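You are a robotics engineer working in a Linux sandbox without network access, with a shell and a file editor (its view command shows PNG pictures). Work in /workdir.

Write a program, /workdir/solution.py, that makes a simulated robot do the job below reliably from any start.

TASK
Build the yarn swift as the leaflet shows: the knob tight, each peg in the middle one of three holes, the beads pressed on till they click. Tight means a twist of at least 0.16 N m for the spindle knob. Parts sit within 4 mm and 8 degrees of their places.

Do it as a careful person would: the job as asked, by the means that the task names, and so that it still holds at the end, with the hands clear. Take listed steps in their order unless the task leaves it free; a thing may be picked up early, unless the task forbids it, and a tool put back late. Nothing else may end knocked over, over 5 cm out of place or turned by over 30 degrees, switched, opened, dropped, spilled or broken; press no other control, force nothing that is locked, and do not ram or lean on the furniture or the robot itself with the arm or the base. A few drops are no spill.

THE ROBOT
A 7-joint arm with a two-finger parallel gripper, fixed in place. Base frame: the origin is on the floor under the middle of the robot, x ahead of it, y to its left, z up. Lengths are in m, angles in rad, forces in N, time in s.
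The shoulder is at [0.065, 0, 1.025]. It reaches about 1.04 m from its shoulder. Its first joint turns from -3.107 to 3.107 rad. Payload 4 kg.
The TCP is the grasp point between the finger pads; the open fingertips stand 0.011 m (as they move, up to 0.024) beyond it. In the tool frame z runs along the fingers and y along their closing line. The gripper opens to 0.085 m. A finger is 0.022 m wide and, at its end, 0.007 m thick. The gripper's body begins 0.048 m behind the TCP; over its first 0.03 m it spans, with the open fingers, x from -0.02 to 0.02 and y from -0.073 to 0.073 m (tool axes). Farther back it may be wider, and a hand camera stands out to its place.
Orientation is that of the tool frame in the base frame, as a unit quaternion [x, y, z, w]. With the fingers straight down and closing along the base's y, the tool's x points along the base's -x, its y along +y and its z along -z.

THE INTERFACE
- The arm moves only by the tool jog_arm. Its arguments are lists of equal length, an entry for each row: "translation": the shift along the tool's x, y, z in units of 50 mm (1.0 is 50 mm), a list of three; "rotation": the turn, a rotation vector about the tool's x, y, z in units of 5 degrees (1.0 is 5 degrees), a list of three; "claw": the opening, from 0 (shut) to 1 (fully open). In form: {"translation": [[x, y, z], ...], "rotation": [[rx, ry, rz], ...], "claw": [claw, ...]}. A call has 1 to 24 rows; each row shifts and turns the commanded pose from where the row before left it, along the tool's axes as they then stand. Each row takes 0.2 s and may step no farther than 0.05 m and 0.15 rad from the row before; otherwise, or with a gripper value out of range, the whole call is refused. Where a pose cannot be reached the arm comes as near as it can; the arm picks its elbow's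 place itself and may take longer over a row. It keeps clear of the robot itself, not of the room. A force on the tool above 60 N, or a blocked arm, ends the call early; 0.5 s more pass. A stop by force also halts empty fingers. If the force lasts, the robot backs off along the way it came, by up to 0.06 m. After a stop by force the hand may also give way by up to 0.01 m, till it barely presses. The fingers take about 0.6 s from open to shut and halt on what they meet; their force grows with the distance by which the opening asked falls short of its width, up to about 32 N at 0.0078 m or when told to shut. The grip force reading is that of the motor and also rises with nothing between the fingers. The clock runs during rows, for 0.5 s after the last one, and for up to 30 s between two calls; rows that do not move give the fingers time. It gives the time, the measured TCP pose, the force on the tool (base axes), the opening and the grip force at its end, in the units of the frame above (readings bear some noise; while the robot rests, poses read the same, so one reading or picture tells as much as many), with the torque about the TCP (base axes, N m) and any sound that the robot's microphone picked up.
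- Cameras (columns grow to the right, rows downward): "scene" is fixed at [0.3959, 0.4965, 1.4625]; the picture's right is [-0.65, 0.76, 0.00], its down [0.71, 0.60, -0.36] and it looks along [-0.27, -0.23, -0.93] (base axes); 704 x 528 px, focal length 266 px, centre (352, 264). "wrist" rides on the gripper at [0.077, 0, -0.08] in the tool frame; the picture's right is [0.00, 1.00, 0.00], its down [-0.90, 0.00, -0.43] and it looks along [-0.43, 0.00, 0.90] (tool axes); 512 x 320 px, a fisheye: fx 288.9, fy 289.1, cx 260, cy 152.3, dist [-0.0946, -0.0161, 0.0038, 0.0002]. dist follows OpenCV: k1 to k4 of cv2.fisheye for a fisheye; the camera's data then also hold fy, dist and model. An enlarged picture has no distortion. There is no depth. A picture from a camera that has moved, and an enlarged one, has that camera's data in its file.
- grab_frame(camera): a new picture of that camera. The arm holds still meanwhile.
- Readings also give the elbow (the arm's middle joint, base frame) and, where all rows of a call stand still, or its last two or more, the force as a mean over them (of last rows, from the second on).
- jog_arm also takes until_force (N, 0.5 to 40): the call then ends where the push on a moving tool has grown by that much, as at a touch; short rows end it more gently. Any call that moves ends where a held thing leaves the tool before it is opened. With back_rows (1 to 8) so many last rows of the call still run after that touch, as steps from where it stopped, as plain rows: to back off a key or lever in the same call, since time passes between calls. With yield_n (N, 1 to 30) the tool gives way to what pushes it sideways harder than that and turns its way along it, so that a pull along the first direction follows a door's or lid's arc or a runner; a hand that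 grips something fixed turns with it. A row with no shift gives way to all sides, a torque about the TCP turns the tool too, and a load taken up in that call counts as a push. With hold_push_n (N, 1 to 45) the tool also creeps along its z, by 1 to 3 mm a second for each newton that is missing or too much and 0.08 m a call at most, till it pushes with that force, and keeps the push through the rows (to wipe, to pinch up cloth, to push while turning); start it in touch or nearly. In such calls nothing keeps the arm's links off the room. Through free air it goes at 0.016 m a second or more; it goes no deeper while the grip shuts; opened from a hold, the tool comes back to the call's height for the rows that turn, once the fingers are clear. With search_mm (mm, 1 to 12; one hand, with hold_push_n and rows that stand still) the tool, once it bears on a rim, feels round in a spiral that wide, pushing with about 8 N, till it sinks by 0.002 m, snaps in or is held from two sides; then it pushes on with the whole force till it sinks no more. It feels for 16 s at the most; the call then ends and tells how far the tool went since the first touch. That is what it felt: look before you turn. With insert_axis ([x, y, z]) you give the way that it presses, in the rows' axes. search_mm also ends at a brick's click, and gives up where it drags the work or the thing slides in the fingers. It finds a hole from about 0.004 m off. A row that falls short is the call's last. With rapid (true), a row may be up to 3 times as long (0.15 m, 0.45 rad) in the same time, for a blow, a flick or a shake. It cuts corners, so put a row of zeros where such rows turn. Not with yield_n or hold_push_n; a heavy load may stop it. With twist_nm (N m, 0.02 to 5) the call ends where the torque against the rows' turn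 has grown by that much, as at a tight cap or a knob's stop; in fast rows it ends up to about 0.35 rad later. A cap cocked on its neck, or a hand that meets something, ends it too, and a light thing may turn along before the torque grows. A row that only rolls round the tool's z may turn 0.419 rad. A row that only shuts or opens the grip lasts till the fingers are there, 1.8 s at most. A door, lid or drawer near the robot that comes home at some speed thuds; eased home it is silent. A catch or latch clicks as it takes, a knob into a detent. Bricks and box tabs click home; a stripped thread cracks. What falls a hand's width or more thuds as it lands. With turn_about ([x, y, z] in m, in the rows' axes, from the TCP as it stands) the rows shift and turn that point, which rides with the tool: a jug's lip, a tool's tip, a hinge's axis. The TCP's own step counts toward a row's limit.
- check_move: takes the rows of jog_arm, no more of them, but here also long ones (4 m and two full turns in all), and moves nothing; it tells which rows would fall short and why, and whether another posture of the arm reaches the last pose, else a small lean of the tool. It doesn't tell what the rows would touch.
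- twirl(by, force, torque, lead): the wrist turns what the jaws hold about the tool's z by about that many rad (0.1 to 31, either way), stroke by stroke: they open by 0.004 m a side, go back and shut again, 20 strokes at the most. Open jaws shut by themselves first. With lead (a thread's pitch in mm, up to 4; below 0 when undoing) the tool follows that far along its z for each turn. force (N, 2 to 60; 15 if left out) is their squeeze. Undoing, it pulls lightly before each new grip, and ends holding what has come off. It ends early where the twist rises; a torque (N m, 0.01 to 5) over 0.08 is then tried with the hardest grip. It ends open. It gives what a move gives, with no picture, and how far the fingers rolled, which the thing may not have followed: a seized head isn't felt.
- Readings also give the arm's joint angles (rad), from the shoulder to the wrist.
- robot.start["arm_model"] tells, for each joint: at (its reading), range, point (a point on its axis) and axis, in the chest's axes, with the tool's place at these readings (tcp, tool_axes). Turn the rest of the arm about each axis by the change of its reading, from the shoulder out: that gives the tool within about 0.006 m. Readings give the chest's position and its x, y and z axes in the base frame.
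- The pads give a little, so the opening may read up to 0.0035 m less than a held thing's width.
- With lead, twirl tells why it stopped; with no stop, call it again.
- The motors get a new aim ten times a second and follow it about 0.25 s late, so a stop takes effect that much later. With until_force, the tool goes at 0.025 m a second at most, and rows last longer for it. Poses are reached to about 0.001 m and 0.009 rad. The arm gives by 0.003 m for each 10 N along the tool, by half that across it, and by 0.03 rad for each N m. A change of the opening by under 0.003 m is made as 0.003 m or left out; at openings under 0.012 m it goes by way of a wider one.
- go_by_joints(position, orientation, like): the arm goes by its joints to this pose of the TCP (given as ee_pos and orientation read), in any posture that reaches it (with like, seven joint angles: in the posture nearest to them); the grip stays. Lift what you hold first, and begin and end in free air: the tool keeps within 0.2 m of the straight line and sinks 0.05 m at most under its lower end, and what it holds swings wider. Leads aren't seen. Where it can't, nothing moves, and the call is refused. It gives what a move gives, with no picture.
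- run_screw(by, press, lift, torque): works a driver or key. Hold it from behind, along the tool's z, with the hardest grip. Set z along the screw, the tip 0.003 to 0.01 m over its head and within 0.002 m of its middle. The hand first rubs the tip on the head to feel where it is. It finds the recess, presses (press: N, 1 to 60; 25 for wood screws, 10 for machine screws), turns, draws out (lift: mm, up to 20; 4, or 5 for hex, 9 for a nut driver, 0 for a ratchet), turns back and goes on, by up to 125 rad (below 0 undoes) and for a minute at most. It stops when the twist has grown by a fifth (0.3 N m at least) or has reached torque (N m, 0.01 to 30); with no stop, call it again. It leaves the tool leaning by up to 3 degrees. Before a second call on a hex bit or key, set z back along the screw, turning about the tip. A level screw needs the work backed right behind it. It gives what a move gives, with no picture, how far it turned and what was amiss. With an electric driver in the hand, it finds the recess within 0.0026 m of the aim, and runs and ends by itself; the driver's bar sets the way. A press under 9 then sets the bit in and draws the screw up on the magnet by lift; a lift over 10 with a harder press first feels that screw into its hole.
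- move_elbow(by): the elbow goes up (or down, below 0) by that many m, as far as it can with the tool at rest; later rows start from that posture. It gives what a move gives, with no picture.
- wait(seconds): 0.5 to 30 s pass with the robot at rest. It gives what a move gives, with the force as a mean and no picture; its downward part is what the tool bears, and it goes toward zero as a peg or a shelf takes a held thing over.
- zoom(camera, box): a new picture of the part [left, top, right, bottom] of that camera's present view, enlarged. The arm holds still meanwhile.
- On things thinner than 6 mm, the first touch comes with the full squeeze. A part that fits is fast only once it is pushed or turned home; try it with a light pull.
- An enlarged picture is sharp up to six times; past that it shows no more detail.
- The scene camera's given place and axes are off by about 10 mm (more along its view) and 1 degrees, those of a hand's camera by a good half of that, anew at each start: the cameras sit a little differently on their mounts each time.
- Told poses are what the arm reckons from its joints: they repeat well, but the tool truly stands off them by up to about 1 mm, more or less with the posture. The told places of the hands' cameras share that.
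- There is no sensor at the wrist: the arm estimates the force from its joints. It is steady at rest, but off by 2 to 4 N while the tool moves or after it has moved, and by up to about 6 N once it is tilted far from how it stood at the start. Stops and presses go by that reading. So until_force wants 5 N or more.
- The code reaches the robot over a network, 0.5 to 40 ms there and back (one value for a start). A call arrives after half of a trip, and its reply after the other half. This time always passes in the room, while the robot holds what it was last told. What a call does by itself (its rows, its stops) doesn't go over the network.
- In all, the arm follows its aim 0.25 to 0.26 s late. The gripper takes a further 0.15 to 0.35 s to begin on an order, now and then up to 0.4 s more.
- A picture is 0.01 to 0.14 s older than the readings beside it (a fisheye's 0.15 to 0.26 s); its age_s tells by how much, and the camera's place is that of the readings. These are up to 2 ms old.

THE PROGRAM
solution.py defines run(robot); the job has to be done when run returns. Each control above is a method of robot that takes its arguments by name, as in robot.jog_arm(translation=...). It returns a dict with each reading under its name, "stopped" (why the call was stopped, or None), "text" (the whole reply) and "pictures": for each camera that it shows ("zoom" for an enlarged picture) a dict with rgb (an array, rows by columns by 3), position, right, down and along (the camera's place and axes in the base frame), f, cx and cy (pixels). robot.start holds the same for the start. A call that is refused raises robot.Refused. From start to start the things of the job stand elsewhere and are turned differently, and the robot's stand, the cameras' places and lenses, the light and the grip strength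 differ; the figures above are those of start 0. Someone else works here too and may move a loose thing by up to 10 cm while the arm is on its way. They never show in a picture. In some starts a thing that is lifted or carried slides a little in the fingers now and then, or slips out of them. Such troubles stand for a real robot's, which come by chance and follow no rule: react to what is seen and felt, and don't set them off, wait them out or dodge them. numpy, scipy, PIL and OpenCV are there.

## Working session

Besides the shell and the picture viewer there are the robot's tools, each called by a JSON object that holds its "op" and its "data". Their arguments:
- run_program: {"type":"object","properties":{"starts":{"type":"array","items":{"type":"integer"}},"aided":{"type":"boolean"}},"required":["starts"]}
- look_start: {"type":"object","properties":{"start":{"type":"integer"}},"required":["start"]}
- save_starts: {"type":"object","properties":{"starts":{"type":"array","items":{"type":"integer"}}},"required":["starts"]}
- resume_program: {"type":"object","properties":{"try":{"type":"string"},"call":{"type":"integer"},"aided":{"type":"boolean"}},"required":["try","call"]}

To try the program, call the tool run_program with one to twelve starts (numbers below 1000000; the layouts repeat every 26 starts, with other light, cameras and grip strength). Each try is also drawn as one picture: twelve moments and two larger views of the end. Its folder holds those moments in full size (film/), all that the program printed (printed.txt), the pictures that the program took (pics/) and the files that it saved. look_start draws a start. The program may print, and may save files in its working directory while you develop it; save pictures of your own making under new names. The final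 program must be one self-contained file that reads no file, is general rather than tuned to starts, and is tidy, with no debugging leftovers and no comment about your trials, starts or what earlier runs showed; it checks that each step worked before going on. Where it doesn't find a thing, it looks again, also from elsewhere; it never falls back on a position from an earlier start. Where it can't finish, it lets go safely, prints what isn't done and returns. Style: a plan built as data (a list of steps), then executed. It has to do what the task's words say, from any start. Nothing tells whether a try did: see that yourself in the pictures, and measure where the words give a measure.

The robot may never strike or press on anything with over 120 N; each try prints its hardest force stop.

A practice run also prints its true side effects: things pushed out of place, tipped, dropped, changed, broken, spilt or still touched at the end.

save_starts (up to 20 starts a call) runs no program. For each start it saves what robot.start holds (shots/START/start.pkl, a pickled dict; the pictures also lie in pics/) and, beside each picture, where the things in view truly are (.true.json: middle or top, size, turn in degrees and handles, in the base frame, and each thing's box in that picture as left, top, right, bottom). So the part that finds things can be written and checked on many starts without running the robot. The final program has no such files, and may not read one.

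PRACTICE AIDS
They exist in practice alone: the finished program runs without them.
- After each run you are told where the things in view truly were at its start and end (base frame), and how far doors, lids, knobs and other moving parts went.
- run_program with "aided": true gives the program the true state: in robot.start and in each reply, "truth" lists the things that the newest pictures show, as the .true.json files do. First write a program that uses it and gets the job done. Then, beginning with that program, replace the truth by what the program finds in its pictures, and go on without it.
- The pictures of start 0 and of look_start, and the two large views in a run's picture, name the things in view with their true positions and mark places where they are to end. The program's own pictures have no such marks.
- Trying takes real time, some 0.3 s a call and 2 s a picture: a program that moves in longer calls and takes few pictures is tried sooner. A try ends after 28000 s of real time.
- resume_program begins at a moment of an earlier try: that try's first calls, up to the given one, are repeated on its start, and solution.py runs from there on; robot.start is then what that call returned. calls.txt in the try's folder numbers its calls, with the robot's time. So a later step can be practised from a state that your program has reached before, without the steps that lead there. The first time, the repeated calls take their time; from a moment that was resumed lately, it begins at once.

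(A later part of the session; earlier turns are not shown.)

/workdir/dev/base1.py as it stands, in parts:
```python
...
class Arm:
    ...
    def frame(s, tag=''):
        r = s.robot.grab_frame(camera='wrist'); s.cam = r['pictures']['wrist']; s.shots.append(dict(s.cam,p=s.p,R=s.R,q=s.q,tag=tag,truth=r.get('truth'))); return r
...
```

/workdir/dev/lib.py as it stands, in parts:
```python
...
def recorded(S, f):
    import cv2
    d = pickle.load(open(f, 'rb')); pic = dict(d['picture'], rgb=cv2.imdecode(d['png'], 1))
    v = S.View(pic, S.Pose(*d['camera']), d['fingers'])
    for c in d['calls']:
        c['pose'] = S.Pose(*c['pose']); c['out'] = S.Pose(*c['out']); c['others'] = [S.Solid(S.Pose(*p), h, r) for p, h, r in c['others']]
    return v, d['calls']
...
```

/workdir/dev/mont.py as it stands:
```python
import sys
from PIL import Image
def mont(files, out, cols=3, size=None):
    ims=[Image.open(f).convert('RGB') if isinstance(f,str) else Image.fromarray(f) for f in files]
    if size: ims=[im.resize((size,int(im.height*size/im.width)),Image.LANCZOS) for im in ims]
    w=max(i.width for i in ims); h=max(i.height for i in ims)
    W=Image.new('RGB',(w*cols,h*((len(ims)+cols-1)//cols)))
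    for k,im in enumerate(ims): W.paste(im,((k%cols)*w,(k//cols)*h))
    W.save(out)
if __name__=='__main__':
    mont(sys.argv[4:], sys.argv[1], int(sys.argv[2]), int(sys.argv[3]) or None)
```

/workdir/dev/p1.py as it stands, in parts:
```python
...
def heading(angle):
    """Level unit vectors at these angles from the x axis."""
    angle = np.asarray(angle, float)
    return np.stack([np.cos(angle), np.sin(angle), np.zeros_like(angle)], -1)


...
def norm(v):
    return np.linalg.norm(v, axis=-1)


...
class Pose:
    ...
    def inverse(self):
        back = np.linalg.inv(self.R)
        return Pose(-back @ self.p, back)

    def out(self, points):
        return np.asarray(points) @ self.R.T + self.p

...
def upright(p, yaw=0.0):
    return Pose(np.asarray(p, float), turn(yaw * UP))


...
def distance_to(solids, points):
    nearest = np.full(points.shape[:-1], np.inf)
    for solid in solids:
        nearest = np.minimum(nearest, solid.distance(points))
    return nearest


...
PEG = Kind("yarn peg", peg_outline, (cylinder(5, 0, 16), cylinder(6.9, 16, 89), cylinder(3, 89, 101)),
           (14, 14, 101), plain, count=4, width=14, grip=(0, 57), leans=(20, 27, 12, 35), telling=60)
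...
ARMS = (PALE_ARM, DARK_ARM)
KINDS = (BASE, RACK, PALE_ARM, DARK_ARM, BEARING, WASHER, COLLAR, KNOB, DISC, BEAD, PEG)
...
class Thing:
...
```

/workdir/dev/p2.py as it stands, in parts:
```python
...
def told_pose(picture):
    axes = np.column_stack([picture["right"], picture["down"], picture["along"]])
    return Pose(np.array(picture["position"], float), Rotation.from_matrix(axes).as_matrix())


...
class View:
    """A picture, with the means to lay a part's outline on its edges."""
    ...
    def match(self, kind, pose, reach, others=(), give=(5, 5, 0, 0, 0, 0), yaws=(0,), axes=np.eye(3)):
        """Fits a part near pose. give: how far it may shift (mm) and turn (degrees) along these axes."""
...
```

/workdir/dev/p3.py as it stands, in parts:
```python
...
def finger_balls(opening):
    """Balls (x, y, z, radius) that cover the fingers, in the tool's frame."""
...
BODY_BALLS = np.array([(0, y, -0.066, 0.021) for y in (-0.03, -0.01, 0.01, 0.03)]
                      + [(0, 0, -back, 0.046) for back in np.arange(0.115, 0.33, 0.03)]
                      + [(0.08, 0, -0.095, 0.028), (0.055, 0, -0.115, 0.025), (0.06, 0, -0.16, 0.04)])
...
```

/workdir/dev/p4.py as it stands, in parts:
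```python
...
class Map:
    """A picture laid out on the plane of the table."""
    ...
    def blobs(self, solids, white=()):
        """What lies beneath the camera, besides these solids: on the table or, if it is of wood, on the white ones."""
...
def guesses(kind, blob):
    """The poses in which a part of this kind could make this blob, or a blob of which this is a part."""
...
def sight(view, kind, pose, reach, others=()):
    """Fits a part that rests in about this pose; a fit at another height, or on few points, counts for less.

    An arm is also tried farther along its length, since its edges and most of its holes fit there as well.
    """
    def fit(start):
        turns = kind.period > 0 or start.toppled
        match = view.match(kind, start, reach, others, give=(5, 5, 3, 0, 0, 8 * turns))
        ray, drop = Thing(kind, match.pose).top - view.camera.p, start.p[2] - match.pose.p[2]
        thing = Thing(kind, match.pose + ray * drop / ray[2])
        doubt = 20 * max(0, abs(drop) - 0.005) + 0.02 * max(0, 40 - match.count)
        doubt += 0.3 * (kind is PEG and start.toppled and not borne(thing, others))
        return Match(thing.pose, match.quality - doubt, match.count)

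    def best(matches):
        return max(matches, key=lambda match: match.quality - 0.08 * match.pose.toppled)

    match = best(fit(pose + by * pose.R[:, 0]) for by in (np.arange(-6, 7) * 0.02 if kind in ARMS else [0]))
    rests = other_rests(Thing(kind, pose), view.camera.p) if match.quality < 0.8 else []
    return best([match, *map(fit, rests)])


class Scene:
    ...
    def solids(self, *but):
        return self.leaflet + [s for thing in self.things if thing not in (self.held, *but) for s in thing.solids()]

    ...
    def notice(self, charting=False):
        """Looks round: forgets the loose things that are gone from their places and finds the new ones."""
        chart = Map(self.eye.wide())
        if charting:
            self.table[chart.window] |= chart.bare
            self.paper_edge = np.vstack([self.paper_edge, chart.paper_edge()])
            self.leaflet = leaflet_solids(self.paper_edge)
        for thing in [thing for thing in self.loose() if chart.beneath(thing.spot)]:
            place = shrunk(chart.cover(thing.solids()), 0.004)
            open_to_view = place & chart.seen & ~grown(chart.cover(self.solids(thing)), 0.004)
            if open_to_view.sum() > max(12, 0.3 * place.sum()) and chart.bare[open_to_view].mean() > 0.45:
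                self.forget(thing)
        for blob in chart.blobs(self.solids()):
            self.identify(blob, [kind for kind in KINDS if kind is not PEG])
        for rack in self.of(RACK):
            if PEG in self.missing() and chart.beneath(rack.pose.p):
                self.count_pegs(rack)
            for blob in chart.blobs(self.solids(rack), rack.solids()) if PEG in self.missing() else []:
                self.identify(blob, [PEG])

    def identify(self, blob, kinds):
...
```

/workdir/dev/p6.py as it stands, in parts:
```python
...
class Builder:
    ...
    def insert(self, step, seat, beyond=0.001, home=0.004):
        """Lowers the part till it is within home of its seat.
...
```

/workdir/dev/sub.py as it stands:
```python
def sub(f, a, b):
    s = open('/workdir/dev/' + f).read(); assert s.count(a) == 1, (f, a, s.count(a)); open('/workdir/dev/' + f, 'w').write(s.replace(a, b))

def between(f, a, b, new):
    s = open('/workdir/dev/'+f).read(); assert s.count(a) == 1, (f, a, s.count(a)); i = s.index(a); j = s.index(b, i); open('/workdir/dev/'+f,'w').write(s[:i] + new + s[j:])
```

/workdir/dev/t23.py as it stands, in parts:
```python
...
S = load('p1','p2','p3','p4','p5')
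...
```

View /tmp/m16.png

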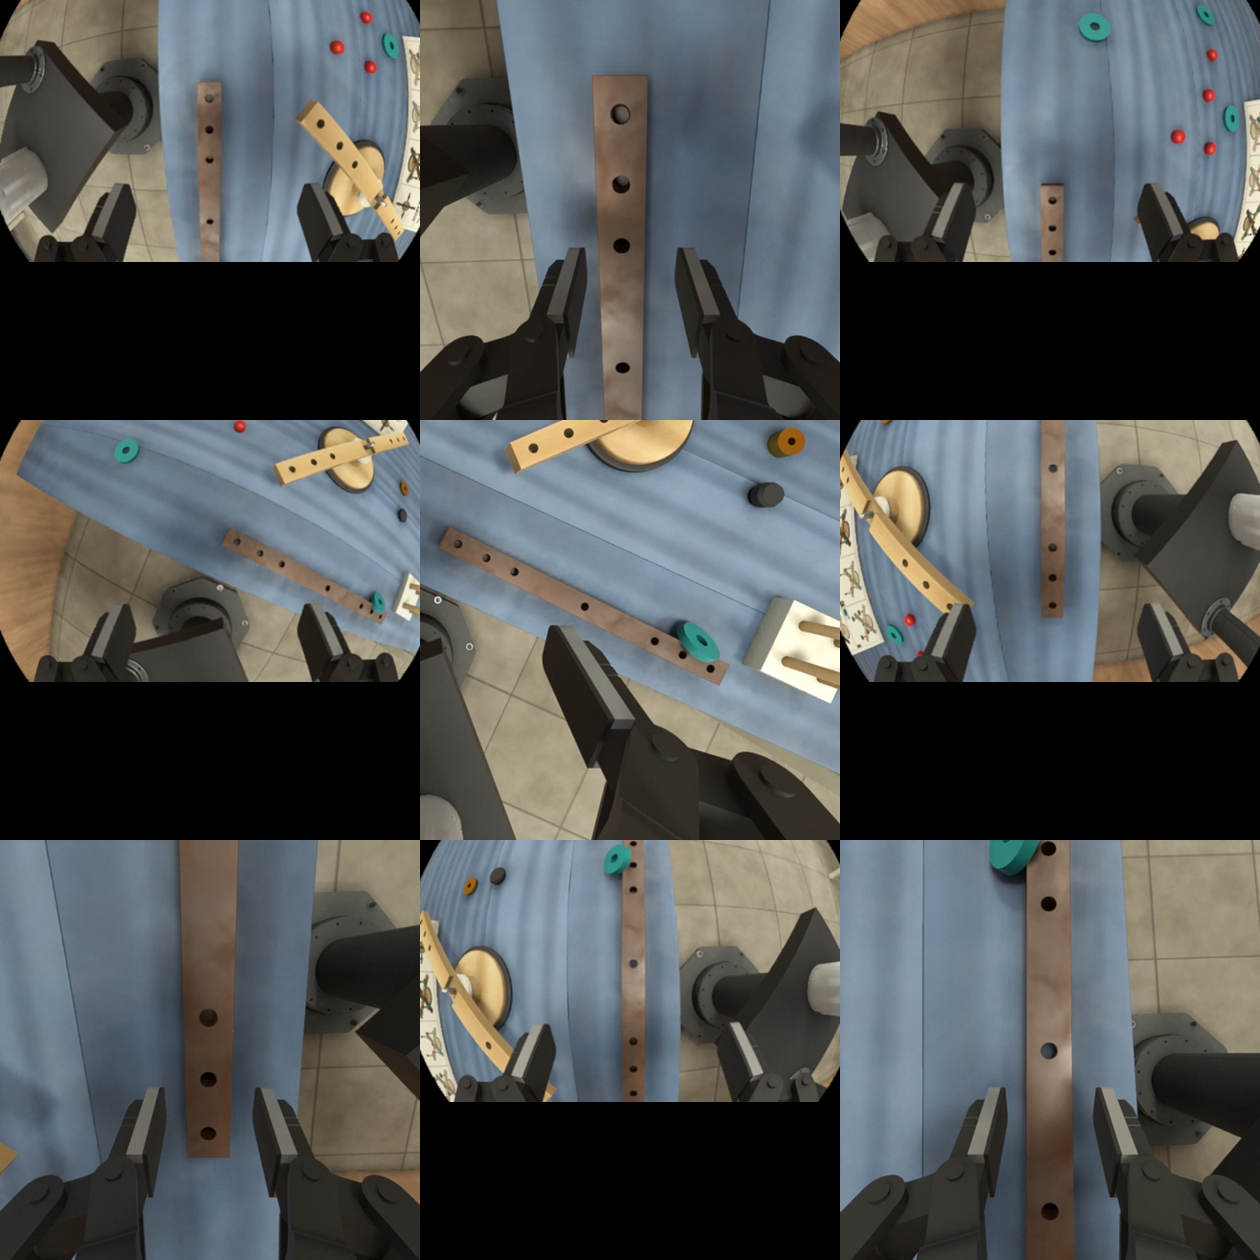

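View /tmp/m14.png

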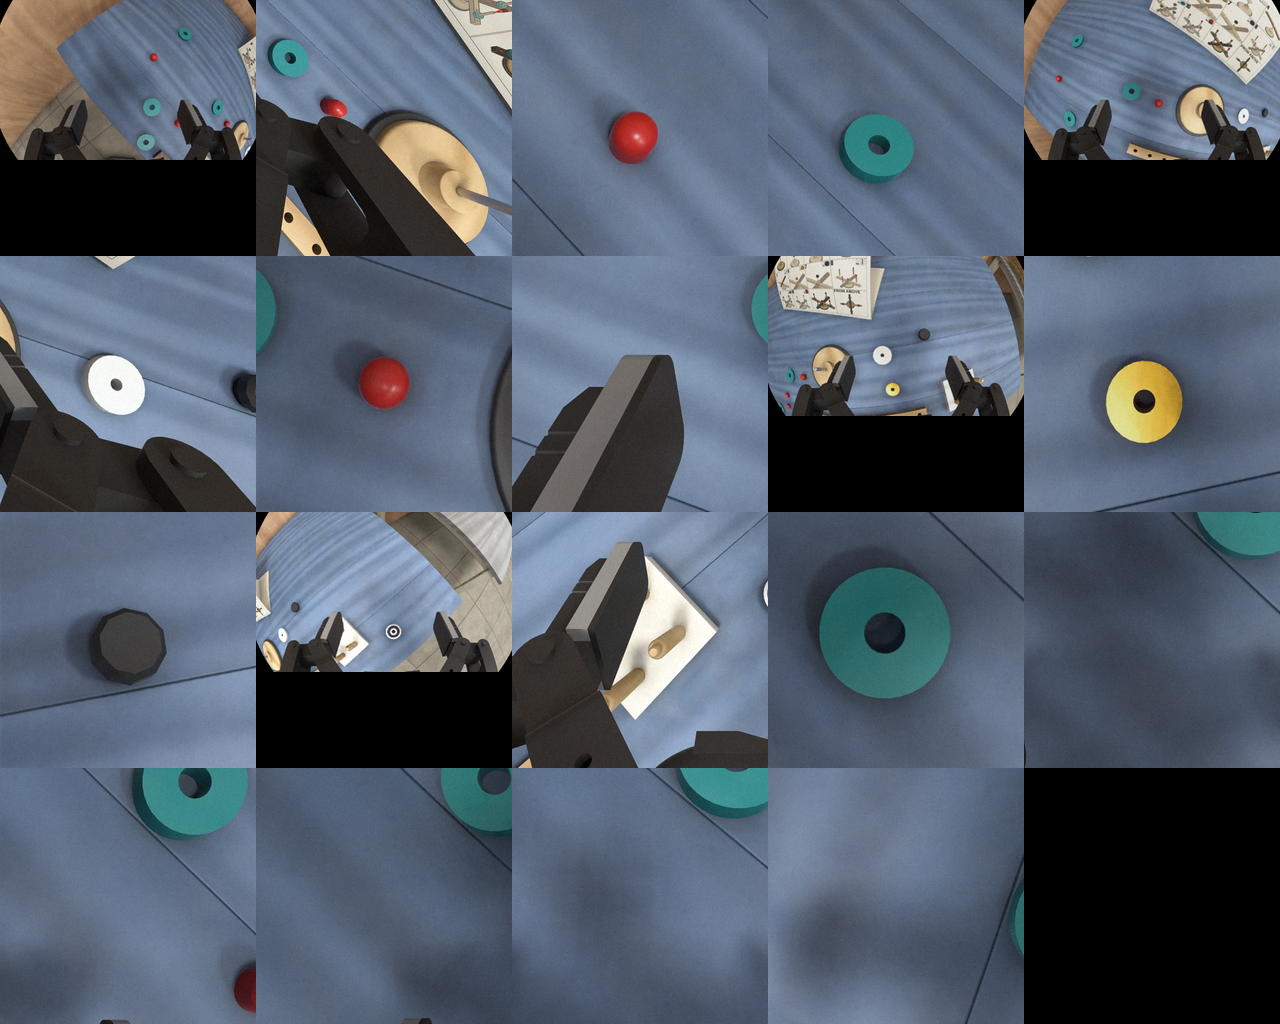

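```bash
cd /workdir; cat > dev/t34.py <<'E'
import re,glob,numpy as np,collections
pat=re.compile(r'\s+v(\d+) (pale arm|dark arm) q([\d.]+) n(\d+) at \[\s*([-\d.]+)\s+([-\d.]+)\s+([-\d.]+)\s*\]')
rows=[]
for f in sorted(glob.glob('runs/04[7-9]_start*/log.txt')+glob.glob('runs/05*_start*/log.txt')):
    V=collections.OrderedDict(); step=''
    for l in open(f):
        if l.startswith('=='): step=l[3:20]
        m=pat.match(l)
        if m and abs(float(m[7]))<30: V.setdefault((int(m[1]),m[2],step),[]).append((float(m[3]),int(m[4]),np.array([float(m[5]),float(m[6])])))
    best={k:max(v,key=lambda r:r[0]-0.02*max(0,40-r[1])) for k,v in V.items() if len(v)>=13}
    for k,b in best.items():
        good=[c[2] for kk,c in best.items() if kk[1]==k[1] and c[0]>=0.9 and c[1]>150]
        if not good: continue
        err=min(np.linalg.norm(g-b[2]) for g in good)
        run=max([r[0]-0.02*max(0,40-r[1]) for r in V[k] if np.linalg.norm(r[2]-b[2])>10],default=0)
        rows.append((err<12,k[2].startswith('calib'),b[0],b[0]-run,b[1],f[5:17],k,err))
for cal in (False,True):
  for ok in (True,False):
    R=[r for r in rows if r[0]==ok and r[1]==cal]
    print('calib' if cal else 'later','right' if ok else 'wrong',len(R),'q',np.percentile([r[2] for r in R],[0,2,10,50,90,98,100]).round(2),'margin',np.percentile([r[3] for r in R],[0,2,10,50,90,98,100]).round(2))
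print('right, low'); 
for r in sorted([r for r in rows if r[0] and not r[1]],key=lambda r:r[3])[:16]: print('  q%.2f m%.2f n%d'%r[2:5],r[5:7])
print('wrong, high')
for r in sorted([r for r in rows if not r[0] and not r[1] and r[2]>=.55],key=lambda r:-r[3])[:25]: print('  q%.2f m%.2f n%d'%r[2:5],r[5:7],'%.0f'%r[7])
E
python3 dev/t34.py; grep -n "ARM = \|ARM_\|def arm_outline" -A3 dev/p1.py | head -70
```

```text
later right 261 q [0.81 0.91 0.96 1.   1.   1.   1.  ] margin [0.11 0.2  0.23 0.32 0.37 0.41 0.44]
later wrong 15 q [0.3  0.31 0.32 0.42 0.47 0.73 0.83] margin [0.   0.   0.   0.02 0.06 0.09 0.1 ]
calib right 134 q [0.23 0.65 0.92 0.99 1.   1.   1.  ] margin [0.01 0.11 0.2  0.3  0.36 0.41 0.44]
calib wrong 26 q [0.05 0.1  0.16 0.29 0.53 0.74 0.88] margin [0.01 0.01 0.01 0.03 0.22 0.26 0.27]
right, low
  q0.81 m0.11 n224 ('052_start60/', (70, 'dark arm', 'dark arm across i'))
  q0.82 m0.13 n260 ('047_start7/l', (66, 'dark arm', 'dark arm across i'))
  q0.90 m0.16 n247 ('050_start26/', (65, 'dark arm', 'dark arm across i'))
  q0.89 m0.18 n209 ('050_start38/', (77, 'dark arm', 'dark arm across i'))
  q0.92 m0.19 n284 ('049_start32/', (34, 'dark arm', 'find the parts  t'))
  q0.98 m0.20 n163 ('047_start8/l', (28, 'dark arm', 'find the parts  t'))
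  q0.96 m0.20 n262 ('052_start59/', (63, 'dark arm', 'dark arm across i'))
  q0.96 m0.20 n267 ('055_start87/', (59, 'dark arm', 'dark arm across i'))
  q0.91 m0.20 n232 ('049_start37/', (64, 'dark arm', 'dark arm across i'))
  q0.95 m0.21 n254 ('049_start33/', (59, 'dark arm', 'dark arm across i'))
  q0.96 m0.21 n250 ('052_start53/', (67, 'dark arm', 'dark arm across i'))
  q0.94 m0.21 n208 ('055_start86/', (33, 'dark arm', 'find the parts  t'))
  q0.98 m0.21 n249 ('055_start88/', (30, 'dark arm', 'find the parts  t'))
  q0.95 m0.21 n250 ('055_start88/', (63, 'dark arm', 'dark arm across i'))
  q1.00 m0.22 n410 ('049_start28/', (40, 'dark arm', 'find the parts  t'))
  q0.97 m0.22 n217 ('049_start29/', (67, 'dark arm', 'dark arm across i'))
wrong, high
  q0.83 m0.10 n64 ('059_start16/', (37, 'dark arm', 'find the parts  t')) 19
201:def arm_outline(notched_top):
202-    def outline(eye):
203-        edges = [circle(5.2, 11 if notched_top else 22, n=32)]
204-        for end in (-1, 1):
--
301:PALE_ARM = Kind("pale arm", arm_outline(True),
302-                (block(-200, -15.4, 30, 0, 22), block(15.4, 200, 30, 0, 22), block(-16, 16, 30, 0, 11)),
303-                (400, 30, 22), light, period=np.pi, width=30, leans=(10, 20, 30))
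304:DARK_ARM = Kind("dark arm", arm_outline(False), (block(-200, 200, 30, 0, 22),),
305-                (400, 30, 22), dark, period=np.pi, width=30, grip=(-30, 1.5), leans=(10, 20, 30))
306-KNOB = Kind("spindle knob", knob_outline, (cylinder(16.5, 6, 14), cylinder(13.5, 0, 18)),
307-            (34, 34, 18), dark, period=np.pi / 5, width=32.5, leans=(0,))
```

```bash
cd /workdir; sed -n '/^class Eye/,$p' dev/p3.py; cat dev/t33.py | head -40; ls runs/059_start16 | grep state; cat runs/058_start16/pics/414_zoom.json | head -c 900
```

```text
class Eye:
    """Takes pictures with the hand camera, whose true mount on the hand is found by calibration."""

    def __init__(self, hand):
        self.hand = hand
        self.lens = hand.robot.start["pictures"]["wrist"]
        told = hand.pose.inverse() @ told_pose(self.lens)
        self.axes = Pose(np.zeros(3), told.R)
        self.mount = self.axes.inverse() @ told

    def camera(self, tool):
        return tool @ self.axes @ self.mount

    def tool_for(self, target, yaw, lean, distance, aside=(0, 0)):
        """The tool's pose that has target at this distance before the camera, off its axis by aside."""
        tool = Pose(np.zeros(3), attitude(yaw, lean))
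        return tool + (target - self.camera(tool).out([*aside, distance]))

    def view(self, picture, tool, camera):
        balls = np.vstack([finger_balls(self.hand.width), BODY_BALLS[:4]])
        balls[:, :3] = tool.out(balls[:, :3])
        return View(picture, camera, balls)

    def foresee(self, tool):
        """A view from this pose, good for asking what it would show."""
        return self.view(self.lens, tool, self.camera(tool))

    def taken(self, picture):
        return self.view(picture, self.hand.pose, Pose(self.hand.pose.p, told_pose(picture).R) @ self.mount)

    def wide(self):
        self.hand.rest()
        return self.taken(self.hand.robot.grab_frame(camera="wrist")["pictures"]["wrist"])

    def look(self, points, margin=0.01):
        """An enlarged picture of these points and what lies within margin of them."""
        self.hand.rest()
        around = (np.reshape(points, (-1, 1, 3)) + margin * heading(np.arange(8) * np.pi / 4)).reshape(-1, 3)
        uv = self.foresee(self.hand.pose).pixels(around)
        size = np.array(self.lens["rgb"].shape[1::-1], float)
        low, high = np.clip(uv.min(0), 0, size), np.clip(uv.max(0), 0, size)
        half = np.clip((high - low).max() / 2, 40, size[1] / 2)
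        middle = np.clip((low + high) / 2, half, size - half)
        box = [*(middle - half).tolist(), *(middle + half).tolist()]
        return self.taken(self.hand.robot.zoom(camera="wrist", box=box)["pictures"]["zoom"])

    def calibrate(self, sightings):
        """Fits the mount to (camera, point) pairs: one point of known height, as each view placed it."""
        frames = [camera @ self.mount.inverse() for camera, _ in sightings]
        seen = np.array([camera.into(point) for camera, point in sightings])
        rough = np.median([point for _, point in sightings], 0)

        def mount(x):
            return self.mount @ Pose(x[:3] * MM, turn(x[3:6] * MM))

        def misses(x):
            point = at_height(rough[:2] + x[6:] * MM, TABLE + DISC.size[2] * MM)
            rays = np.array([(frame @ mount(x)).into(point) for frame in frames])
            return (rays - seen * rays[:, 2:] / seen[:, 2:])[:, :2] / MM

        x = least_squares(lambda x: np.append(misses(x), x[:6] / 50), np.zeros(8), loss="soft_l1", f_scale=0.3).x
        if np.percentile(norm(misses(x)), 75) > 0.8:
            raise Trouble("the views of the calibration don't agree")
        self.mount = mount(x)


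import sys,time; sys.path.insert(0,'/workdir/dev')
from t23 import *
out=[]
for run in '052_start56 052_start57 052_start60 052_start61 047_start0 047_start10 047_start11 047_start2 047_start7 049_start28 049_start32'.split():
    for f in sorted(glob.glob(f'/workdir/runs/{run}/v*.pkl')):
        d=pickle.load(open(f,'rb')); C=[c for c in d['calls'] if c['kind']=='yarn peg' and c['pose'][1][2,2]<.7 and c['give'][2]==3 and c['give'][3]==0]
        if not C or max(c['q'] for c in C)<.4: continue
        v,calls=recorded(S,f); C=[c for c in calls if c['kind']=='yarn peg' and c['pose'].toppled]
        m=max((S.sight(v,S.PEG,c['pose'],c['reach'],c['others']) for c in C),key=lambda m:m.quality); th=S.Thing(S.PEG,m.pose)
        print(run,f[-8:-4],len(C),'old %.2f new %.2f n %d'%(max(c['q'] for c in C),m.quality,m.count),(th.middle-S.TABLE*S.UP)*1000,m.pose.R[:,2])
        if len(out)<12: out.append(overlay(S,v,S.PEG,m.pose,C[0]['others']))
mont(out,'/workdir/tmp/a.jpg',4,480)
state_0000.pkl
state_0123.pkl
state_0186.pkl
state_0322.pkl
state_0368.pkl
state_0411.pkl
state_0463.pkl
{"position": [0.196, 0.3514, 1.126], "right": [0.9366, -0.3505, 0.0013], "down": [-0.3506, -0.9366, 0.0041], "along": [-0.0003, -0.0043, -1.0], "f": 344.4, "cx": 11.2, "cy": 155.1, "age_s": 0.221}
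```

```bash
cd /workdir; cat dev/t23.py | head -30; cat > dev/t35.py <<'E'
import sys,json,pickle,importlib.util,numpy as np,cv2
sys.path.insert(0,'/workdir/dev')
from PIL import Image
from mont import mont
src=''.join(open(f'/workdir/dev/p{k}.py').read() for k in range(1,7))
import types; S=types.ModuleType('S'); sys.modules['S']=S; exec(compile(src,'S','exec'),S.__dict__)
np.set_printoptions(precision=1,suppress=True,linewidth=150)
def eye_of(run):
    d0=pickle.load(open(f'/workdir/runs/{run}/state_0000.pkl','rb')); import glob
    d=pickle.load(open(sorted(glob.glob(f'/workdir/runs/{run}/state_*.pkl'))[-1],'rb'))
    return S.Pose(*d0['mount']),S.Pose(*d['mount']),S.Pose(*d['axes'])
def load(f,eye,width=.085):
    m0,m,axes=eye
    p=json.load(open(f+'.json')); p['rgb']=np.array(Image.open(f+'.png').convert('RGB'))
    t=S.told_pose(p); frame=S.Pose(t.p-t.R@m0.p,t.R); tool=frame@axes.inverse()
    balls=np.vstack([S.finger_balls(width),S.BODY_BALLS[:4]]); balls[:,:3]=tool.out(balls[:,:3])
    return S.View(p,frame@m,balls)
if __name__=='__main__':
    eye=eye_of('059_start16'); P='/workdir/runs/058_start16/pics/'
    w=load(P+'412_wrist',eye); z=load(P+'414_zoom',eye)
    ch=S.Map(w)
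    disc=S.Thing(S.DISC,S.Pose(np.array([.47,.12,.74])))
    im=(ch.colours*120).clip(0,255).astype(np.uint8); im2=im.copy(); im2[ch.bare]=(0,0,255); im2[~ch.seen]=0
    mont([im,im2],'/tmp/a.png',2,600)
    for b in ch.blobs([]):
        print(b.pose.p*1000,b.pose.yaw/S.DEG,b.length,b.breadth,b.colour)
        for g in S.guesses(S.DARK_ARM,b):
            for by in np.arange(-6,7)*.02:
                m=z.match(S.DARK_ARM,g+by*g.R[:,0],.016,[],give=(5,5,3,0,0,8)); print('   %.2f %d'%(m.quality,m.count),m.pose.p*1000,'%.1f'%(m.pose.yaw/S.DEG))
E
python3 dev/t35.py
```

```text
import sys; sys.path.insert(0,'/workdir/dev')
from lib import *
import cv2, json, glob, pickle
S = load('p1','p2','p3','p4','p5')
def state(f):
    d=pickle.load(open(f,'rb')); K={k.name:k for k in S.KINDS}
    return d,[S.Thing(K[n],S.Pose(*p),fit) for n,p,fit in d['things']]
def wide(d,f,width=.085):
    pic=json.load(open(f[:-4]+'.json')); pic['rgb']=cv2.imread(f)[...,::-1].copy()
    told=S.told_pose(pic); axes=S.Pose(*d['axes']); R=told.R@axes.R.T; tool=S.Pose(told.p-R@np.array([.077,0,-.08]),R)
    balls=np.vstack([S.finger_balls(width),S.BODY_BALLS[:4]]); balls[:,:3]=tool.out(balls[:,:3])
    return S.View(pic,tool@axes@S.Pose(*d['mount']),balls)
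def draw(chart,things):
    im=np.clip(chart.colours*110,0,255).astype(np.uint8); im[~chart.seen]=0
    im[chart.bare]=(im[chart.bare]*.6+np.array([0,0,90])).astype(np.uint8)
    for t in things:
        c=cv2.findContours(chart.cover(t.solids()).astype(np.uint8),0,1)[0]; cv2.drawContours(im,c,-1,(0,255,0),1)
    return im[::-1]
if __name__=='__main__':
    d,T=state('/workdir/runs/047_start4/state_0315.pkl'); ims=[]
    for n in (315,320):
        v=wide(d,'/workdir/runs/047_start4/pics/%d_wrist.png'%n); chart=S.Map(v)
        for t in T:
            place=S.shrunk(chart.cover(t.solids()),.004); o=place&chart.seen&~S.grown(chart.cover([s for u in T if u is not t for s in u.solids()]),.004)
            if o.sum(): print(n,t.kind.name,place.sum(),o.sum(),'%.2f'%chart.bare[o].mean())
        cv2.imwrite('/workdir/tmp/c%d.jpg'%n,draw(chart,T)[...,::-1])
[373.8 219.  740. ] 133.17203521728516 0.42331146788597107 0.0641035024523735 [1.  0.9 0.8]
[475. 425. 740.] 180.0 0.28000002694129944 0.1479999978542328 [1.6 1.4 1. ]
[316.5 537.5 740. ] 44.999855041503906 0.03311271560192108 0.026041665717959406 [1.2 0.5 0.5]
[110. 571. 740.] 89.99999999999999 0.05200001192092896 0.050000000417232515 [0.5 1.1 1.1]
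```

View /tmp/a.png

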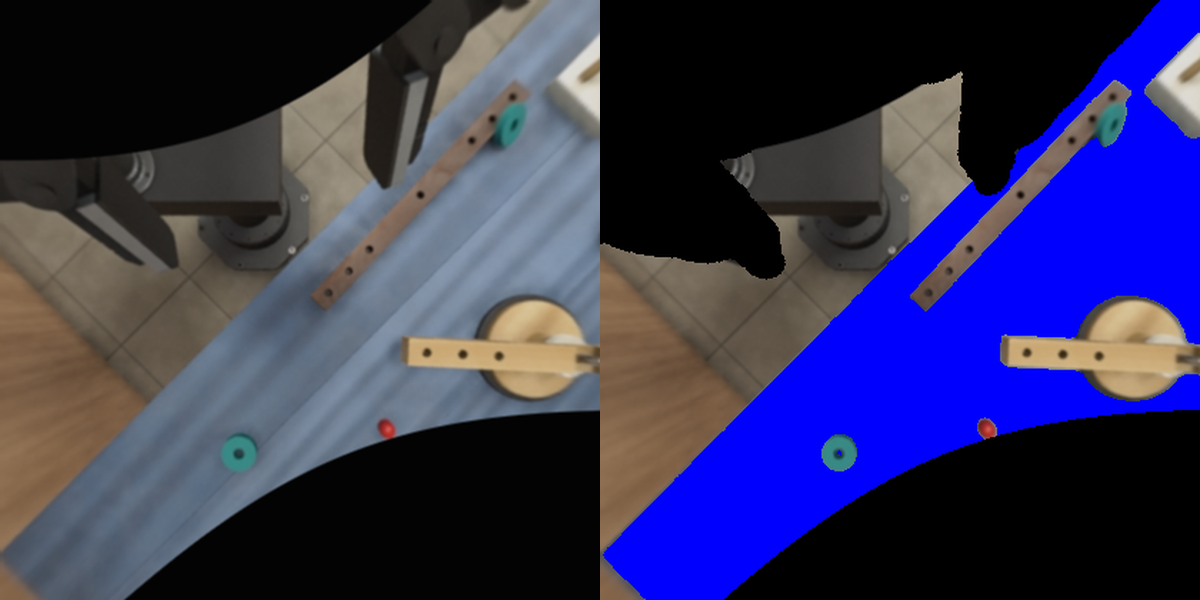

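```bash
cd /workdir; cat > dev/t36.py <<'E'
from t35 import *
eye=eye_of('059_start16'); P='/workdir/runs/058_start16/pics/'
w=load(P+'412_wrist',eye); z=load(P+'414_zoom',eye); ch=S.Map(w)
for at in ([.47,.12],[.465,.115]):
    disc=S.Thing(S.DISC,S.Pose(np.array([*at,.74])))
    for b in ch.blobs(disc.solids()):
        if b.length<.15: continue
        print(b.pose.p*1000,b.pose.yaw/S.DEG,b.length,b.breadth,b.colour)
        for k in S.ARMS:
          for g in S.guesses(k,b):
            for by in np.arange(-6,7)*.02:
                m=z.match(k,g+by*g.R[:,0],.016,disc.solids(),give=(5,5,3,0,0,8)); print('   %s %.2f %d'%(k.name,m.quality,m.count),m.pose.p*1000,'%.1f'%(m.pose.yaw/S.DEG))
E
cd dev; python3 t36.py
```

```text
[367.5 213.5 740. ] 135.0005340576172 0.42343574357032776 0.05715432730317116 [1.  0.9 0.8]
[475. 425. 740.] 180.0 0.28000002694129944 0.1479999978542328 [1.6 1.4 1. ]
[331.1 244.4 740. ] 133.17591094970703 0.32764449310302735 0.03659017351269722 [1.  0.9 0.8]
   dark arm 0.45 420 [410.7 156.5 740. ] 133.3
   dark arm 0.37 420 [390.3 178.1 739.9] 133.3
   dark arm 0.64 420 [383.2 185.6 740.2] 133.3
   dark arm 0.44 420 [362.9 207.2 739.9] 133.3
   dark arm 0.96 420 [355.8 214.7 740.3] 133.3
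   dark arm 0.96 420 [355.8 214.7 740.3] 133.3
   dark arm 0.70 408 [328.4 243.8 740.2] 133.2
   dark arm 0.70 406 [328.4 243.8 740.2] 133.2
   dark arm 0.58 356 [301.1 272.9 740.1] 133.2
   dark arm 0.63 314 [287.7 287.2 738.7] 133.2
   dark arm 0.64 312 [287.7 287.2 738.7] 133.2
   dark arm 0.68 262 [260.2 316.5 738.9] 133.2
   dark arm 0.68 260 [260.2 316.5 738.9] 133.2
[475. 425. 740.] 180.0 0.28000002694129944 0.1479999978542328 [1.6 1.4 1. ]
```

```bash
cd /workdir; python3 - <<'E'
import sys; sys.path.insert(0,'dev')
from sub import sub, between
sub('p4.py','''    An arm is also tried farther along its length, since its edges and most of its holes fit there as well.
''','''    An arm's edges and most of its holes also fit farther along its length, so its best fit has to stand out.
''')
sub('p4.py','''    match = best(fit(pose + by * pose.R[:, 0]) for by in (np.arange(-6, 7) * 0.02 if kind in ARMS else [0]))
''','''    match = fit(pose)
    if kind in ARMS:
        slid = [fit(match.pose + by * match.pose.R[:, 0]) for by in np.arange(-6, 7) * 0.02]
        match = best(slid)
        rival = max(other.quality for other in slid if norm(other.pose.p - match.pose.p) > 0.01)
        return replace(match, quality=min(match.quality, 4 * (match.quality - rival)))
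''')
sub('p4.py','''        for blob in chart.blobs(self.solids()):
            self.identify(blob, [kind for kind in KINDS if kind is not PEG])
''','''        for blob in chart.blobs(self.solids()):
            if distance_to(self.solids(), blob.pose.p) > 0.002:
                self.identify(blob, [kind for kind in KINDS if kind is not PEG])
''')
E
grep -n "def recorded" -A12 dev/lib.py; sed -n '/^class Solid/,/^def distance_to/p' dev/p1.py
cat > dev/t37.py <<'E'
import sys,glob,pickle,time; sys.path.insert(0,'/workdir/dev')
from t23 import *
from multiprocessing import Pool
def one(f):
    d=pickle.load(open(f,'rb')); out=[]
    for name,K in (('pale arm',S.PALE_ARM),('dark arm',S.DARK_ARM)):
        C=[c for c in d['calls'] if c['kind']==name and c['give'][2]==3 and c['give'][3]==0]
        if len(C)!=13: continue
        v,calls=recorded(S,f); C2=[c for c in calls if c['kind']==name]
        c=C2[6]; old=max(C,key=lambda c:c['q']); t=time.time()
        m=S.sight(v,K,c['pose'],c['reach'],c['others'])
        out.append((f[14:],name,c['reach'],old['q'],m.quality,m.count,np.linalg.norm((m.pose.p-old['out'][0])[:2])*1000,time.time()-t))
    return out
F=sorted(glob.glob('/workdir/runs/05[059]_start*/v0[0-7]*.pkl')+glob.glob('/workdir/runs/052_start60/v0[0-7]*.pkl')+glob.glob('/workdir/runs/047_start7/v0[0-7]*.pkl'))
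with Pool(6) as p: R=sum(p.map(one,F,8),[])
print(len(R),'time',np.mean([r[7] for r in R]))
for r in R:
    if r[4]<.8 or r[6]>4: print('%s %s %.3f old %.2f new %.2f n%d d%.0f'%r[:7])
E
cd dev; timeout 560 python3 t37.py
```

```text
18:def recorded(S, f):
19-    import cv2
20-    d = pickle.load(open(f, 'rb')); pic = dict(d['picture'], rgb=cv2.imdecode(d['png'], 1))
21-    v = S.View(pic, S.Pose(*d['camera']), d['fingers'])
22-    for c in d['calls']:
23-        c['pose'] = S.Pose(*c['pose']); c['out'] = S.Pose(*c['out']); c['others'] = [S.Solid(S.Pose(*p), h, r) for p, h, r in c['others']]
24-    return v, d['calls']
25-def overlay(S, v, kind, pose, others=(), k=1, im=None):
26-    import cv2
27-    im = cv2.resize(v.rgb, None, fx=k, fy=k, interpolation=cv2.INTER_CUBIC) if im is None else im
28-    P, _ = v.outline(kind, pose, others)
29-    for u in (v.pixels(pose.out(P)) if len(P) else []): cv2.circle(im, tuple(np.round((u + .5) * k - .5).astype(int).tolist()), 1, (255, 0, 255), -1)
30-    return im
class Solid:
    """A box, or with round=True a cylinder about z of radius half[0]."""
    pose: Pose
    half: np.ndarray
    round: bool = False

    def distance(self, points):
        q = np.abs(self.pose.into(points))
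        if self.round:
            q = np.stack([np.hypot(q[..., 0], q[..., 1]), q[..., 2]], -1) - self.half[::2]
        else:
            q = q - self.half
        return norm(np.maximum(q, 0)) + np.minimum(q.max(-1), 0)

    def surface(self):
        """Points along its edges, about a centimetre apart."""
        x, y, z = self.half
        if self.round:
            rim = x * heading(np.arange(20) * np.pi / 10)
            points = [rim + up * UP for up in np.linspace(-z, z, int(z / 0.006) + 2)]
        else:
            points = [[(along, a, b) for a in (-y, y) for b in (-z, z)]
                      for along in np.linspace(-x, x, int(x / 0.006) + 2)]
        return self.pose.out(np.vstack(points))


def cylinder(radius, low, high):
    return Solid(Pose(UP * (low + high) / 2 * MM), np.array([radius, radius, (high - low) / 2]) * MM, True)


def block(x0, x1, width, low, high):
    return Solid(Pose(np.array([x0 + x1, 0, low + high]) / 2 * MM), np.array([x1 - x0, width, high - low]) / 2 * MM)


def distance_to(solids, points):
140 time 3.0055573991366793
047_start7/v006.pkl dark arm 0.016 old 0.99 new 0.92 n194 d4
047_start7/v007.pkl pale arm 0.016 old 0.88 new 0.85 n436 d5
047_start7/v008.pkl dark arm 0.016 old 0.17 new 0.04 n44 d156
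047_start7/v048.pkl dark arm 0.016 old 0.43 new 0.27 n341 d136
047_start7/v066.pkl dark arm 0.014 old 0.82 new 0.53 n260 d0
050_start26/v004.pkl pale arm 0.016 old 1.00 new 0.93 n208 d10
050_start26/v018.pkl pale arm 0.016 old 0.18 new 0.14 n105 d192
050_start26/v065.pkl dark arm 0.014 old 0.90 new 0.62 n247 d0
050_start29/v002.pkl pale arm 0.016 old 0.88 new 0.86 n436 d4
050_start29/v011.pkl pale arm 0.016 old 0.25 new 0.02 n151 d171
050_start29/v014.pkl pale arm 0.016 old 0.47 new 0.47 n197 d1
050_start38/v003.pkl pale arm 0.016 old 0.54 new 0.54 n227 d2
050_start38/v008.pkl dark arm 0.016 old 0.99 new 0.89 n226 d4
050_start38/v077.pkl dark arm 0.014 old 0.89 new 0.76 n209 d0
050_start64/v008.pkl dark arm 0.016 old 0.91 new 0.64 n289 d2
052_start60/v070.pkl dark arm 0.014 old 0.81 new 0.47 n224 d0
055_start105/v002.pkl dark arm 0.016 old 0.99 new 0.98 n322 d6
055_start105/v003.pkl pale arm 0.016 old 1.00 new 1.00 n436 d4
055_start82/v001.pkl dark arm 0.016 old 0.99 new 0.94 n420 d5
055_start82/v002.pkl pale arm 0.016 old 0.99 new 0.96 n436 d5
055_start83/v003.pkl pale arm 0.016 old 0.90 new 0.90 n360 d5
055_start84/v003.pkl pale arm 0.016 old 0.99 new 0.94 n436 d6
055_start85/v007.pkl dark arm 0.016 old 0.34 new 0.47 n94 d3
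055_start86/v008.pkl dark arm 0.016 old 0.89 new 0.86 n211 d5
059_start14/v003.pkl pale arm 0.016 old 0.99 new 0.99 n436 d4
059_start14/v009.pkl dark arm 0.016 old 0.85 new 0.78 n395 d1
059_start16/v036.pkl dark arm 0.016 old 0.97 new 0.18 n203 d40
059_start16/v037.pkl dark arm 0.016 old 0.83 new 0.06 n62 d165
```

```bash
cd /workdir; python3 - <<'E'
import sys; sys.path.insert(0,'dev')
from sub import sub, between
sub('p4.py','''for by in np.arange(-6, 7) * 0.02]
        match = best(slid)
        rival = max(other.quality for other in slid if norm(other.pose.p - match.pose.p) > 0.01)
        return replace(match, quality=min(match.quality, 4 * (match.quality - rival)))
''','''for by in np.arange(-7, 8) * 0.02]
        match = best(slid)
        lead = min(match.quality - other.quality for other in slid if norm(other.pose.p - match.pose.p) > 0.01)
        return replace(match, quality=match.quality - 3 * max(0, 0.2 - lead))
''')
E
cd dev; timeout 560 python3 t37.py | awk '$10!="" && ($9<0.8) || NR==1'; cat >> t36.py <<'E'
print('sight')
for off in (0,.008,.013,-.013):
    g=S.upright(np.array([.3311,.2444,.74])+off*S.heading(.75),133.17*S.DEG); m=S.sight(z,S.DARK_ARM,g,.016,disc.solids()); print(off,'%.2f'%m.quality,m.pose.p*1000)
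E
python3 t36.py | sed -n '/sight/,$p'
```

```text
140 time 3.2841188311576843
sight
0 0.96 [356.  214.6 740. ]
0.008 0.96 [356.  214.6 740. ]
0.013 0.96 [356.  214.6 740. ]
-0.013 0.96 [356.  214.6 740. ]
```

```bash
cd /workdir/dev; timeout 560 python3 t37.py | awk '$8<0.7 || NR==1'; cat > lint.py <<'E'
import symtable,builtins,re,ast,sys
src=''.join(open(f'/workdir/dev/p{k}.py').read() for k in range(1,7))
top=symtable.symtable(src,'s','exec'); defined={s.get_name() for s in top.get_symbols() if s.is_assigned() or s.is_imported() or s.is_namespace()}
def walk(t):
    for s in t.get_symbols():
        if s.is_global() and s.is_referenced() and s.get_name() not in defined and not hasattr(builtins,s.get_name()): print('undefined',s.get_name(),t.get_name())
        if t.get_type()=='function' and s.is_local() and not s.is_referenced() and not s.is_parameter() and s.get_name() not in ('_',) and not any(s.get_name() in c.get_identifiers() for c in allkids(t)): print('unused local',s.get_name(),t.get_name())
    for c in t.get_children(): walk(c)
def allkids(t):
    for c in t.get_children(): yield c; yield from allkids(c)
walk(top)
tree=ast.parse(src)
names=defined|{n.name for n in ast.walk(tree) if isinstance(n,ast.FunctionDef)}
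for n in sorted(names):
    if len(re.findall(r'\b'+n+r'\b',src))<2 and not n.startswith('__') and n!='run': print('unused',n)
attrs={n.attr for n in ast.walk(tree) if isinstance(n,ast.Attribute) and isinstance(n.value,ast.Name) and n.value.id=='self'}
stored={n.attr for n in ast.walk(tree) if isinstance(n,ast.Attribute) and isinstance(n.ctx,ast.Store)}|names|{n.target.id for n in ast.walk(tree) if isinstance(n,ast.AnnAssign)}
print('self attrs never set:',attrs-stored)
for i,l in enumerate(src.splitlines(),1):
    if len(l)>120: print('long',i,len(l))
E
python3 lint.py
```

```text
140 time 3.363827443122864
047_start7/v008.pkl dark arm 0.016 old 0.17 new -0.37 n44 d156
047_start7/v048.pkl dark arm 0.016 old 0.43 new 0.18 n341 d136
047_start7/v066.pkl dark arm 0.014 old 0.82 new 0.62 n260 d0
050_start26/v018.pkl pale arm 0.016 old 0.18 new -0.30 n105 d192
050_start29/v011.pkl pale arm 0.016 old 0.25 new -0.11 n109 d238
050_start29/v014.pkl pale arm 0.016 old 0.47 new 0.43 n197 d1
052_start60/v070.pkl dark arm 0.014 old 0.81 new 0.56 n224 d0
055_start85/v007.pkl dark arm 0.016 old 0.34 new 0.47 n94 d3
055_start87/v030.pkl dark arm 0.016 old 0.93 new 0.65 n191 d0
059_start16/v037.pkl dark arm 0.016 old 0.83 new 0.19 n62 d165
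unused local y surface
unused local rim surface
unused local along surface
unused local side contour
unused local end outline
unused local quarters cross_outline
undefined self top
unused local middle shows
unused local point misses
unused local labels patches
unused local stats patches
unused local along guesses
unused local slender guesses
unused local ray other_rests
unused local way other_rests
unused local lowest other_rests
unused local rest free_turns
unused local by free_turns
unused local carrier seat
unused local capped inspect
self attrs never set: set()
long 179 121
long 585 122
long 1242 123
long 1708 121
long 1841 124
```

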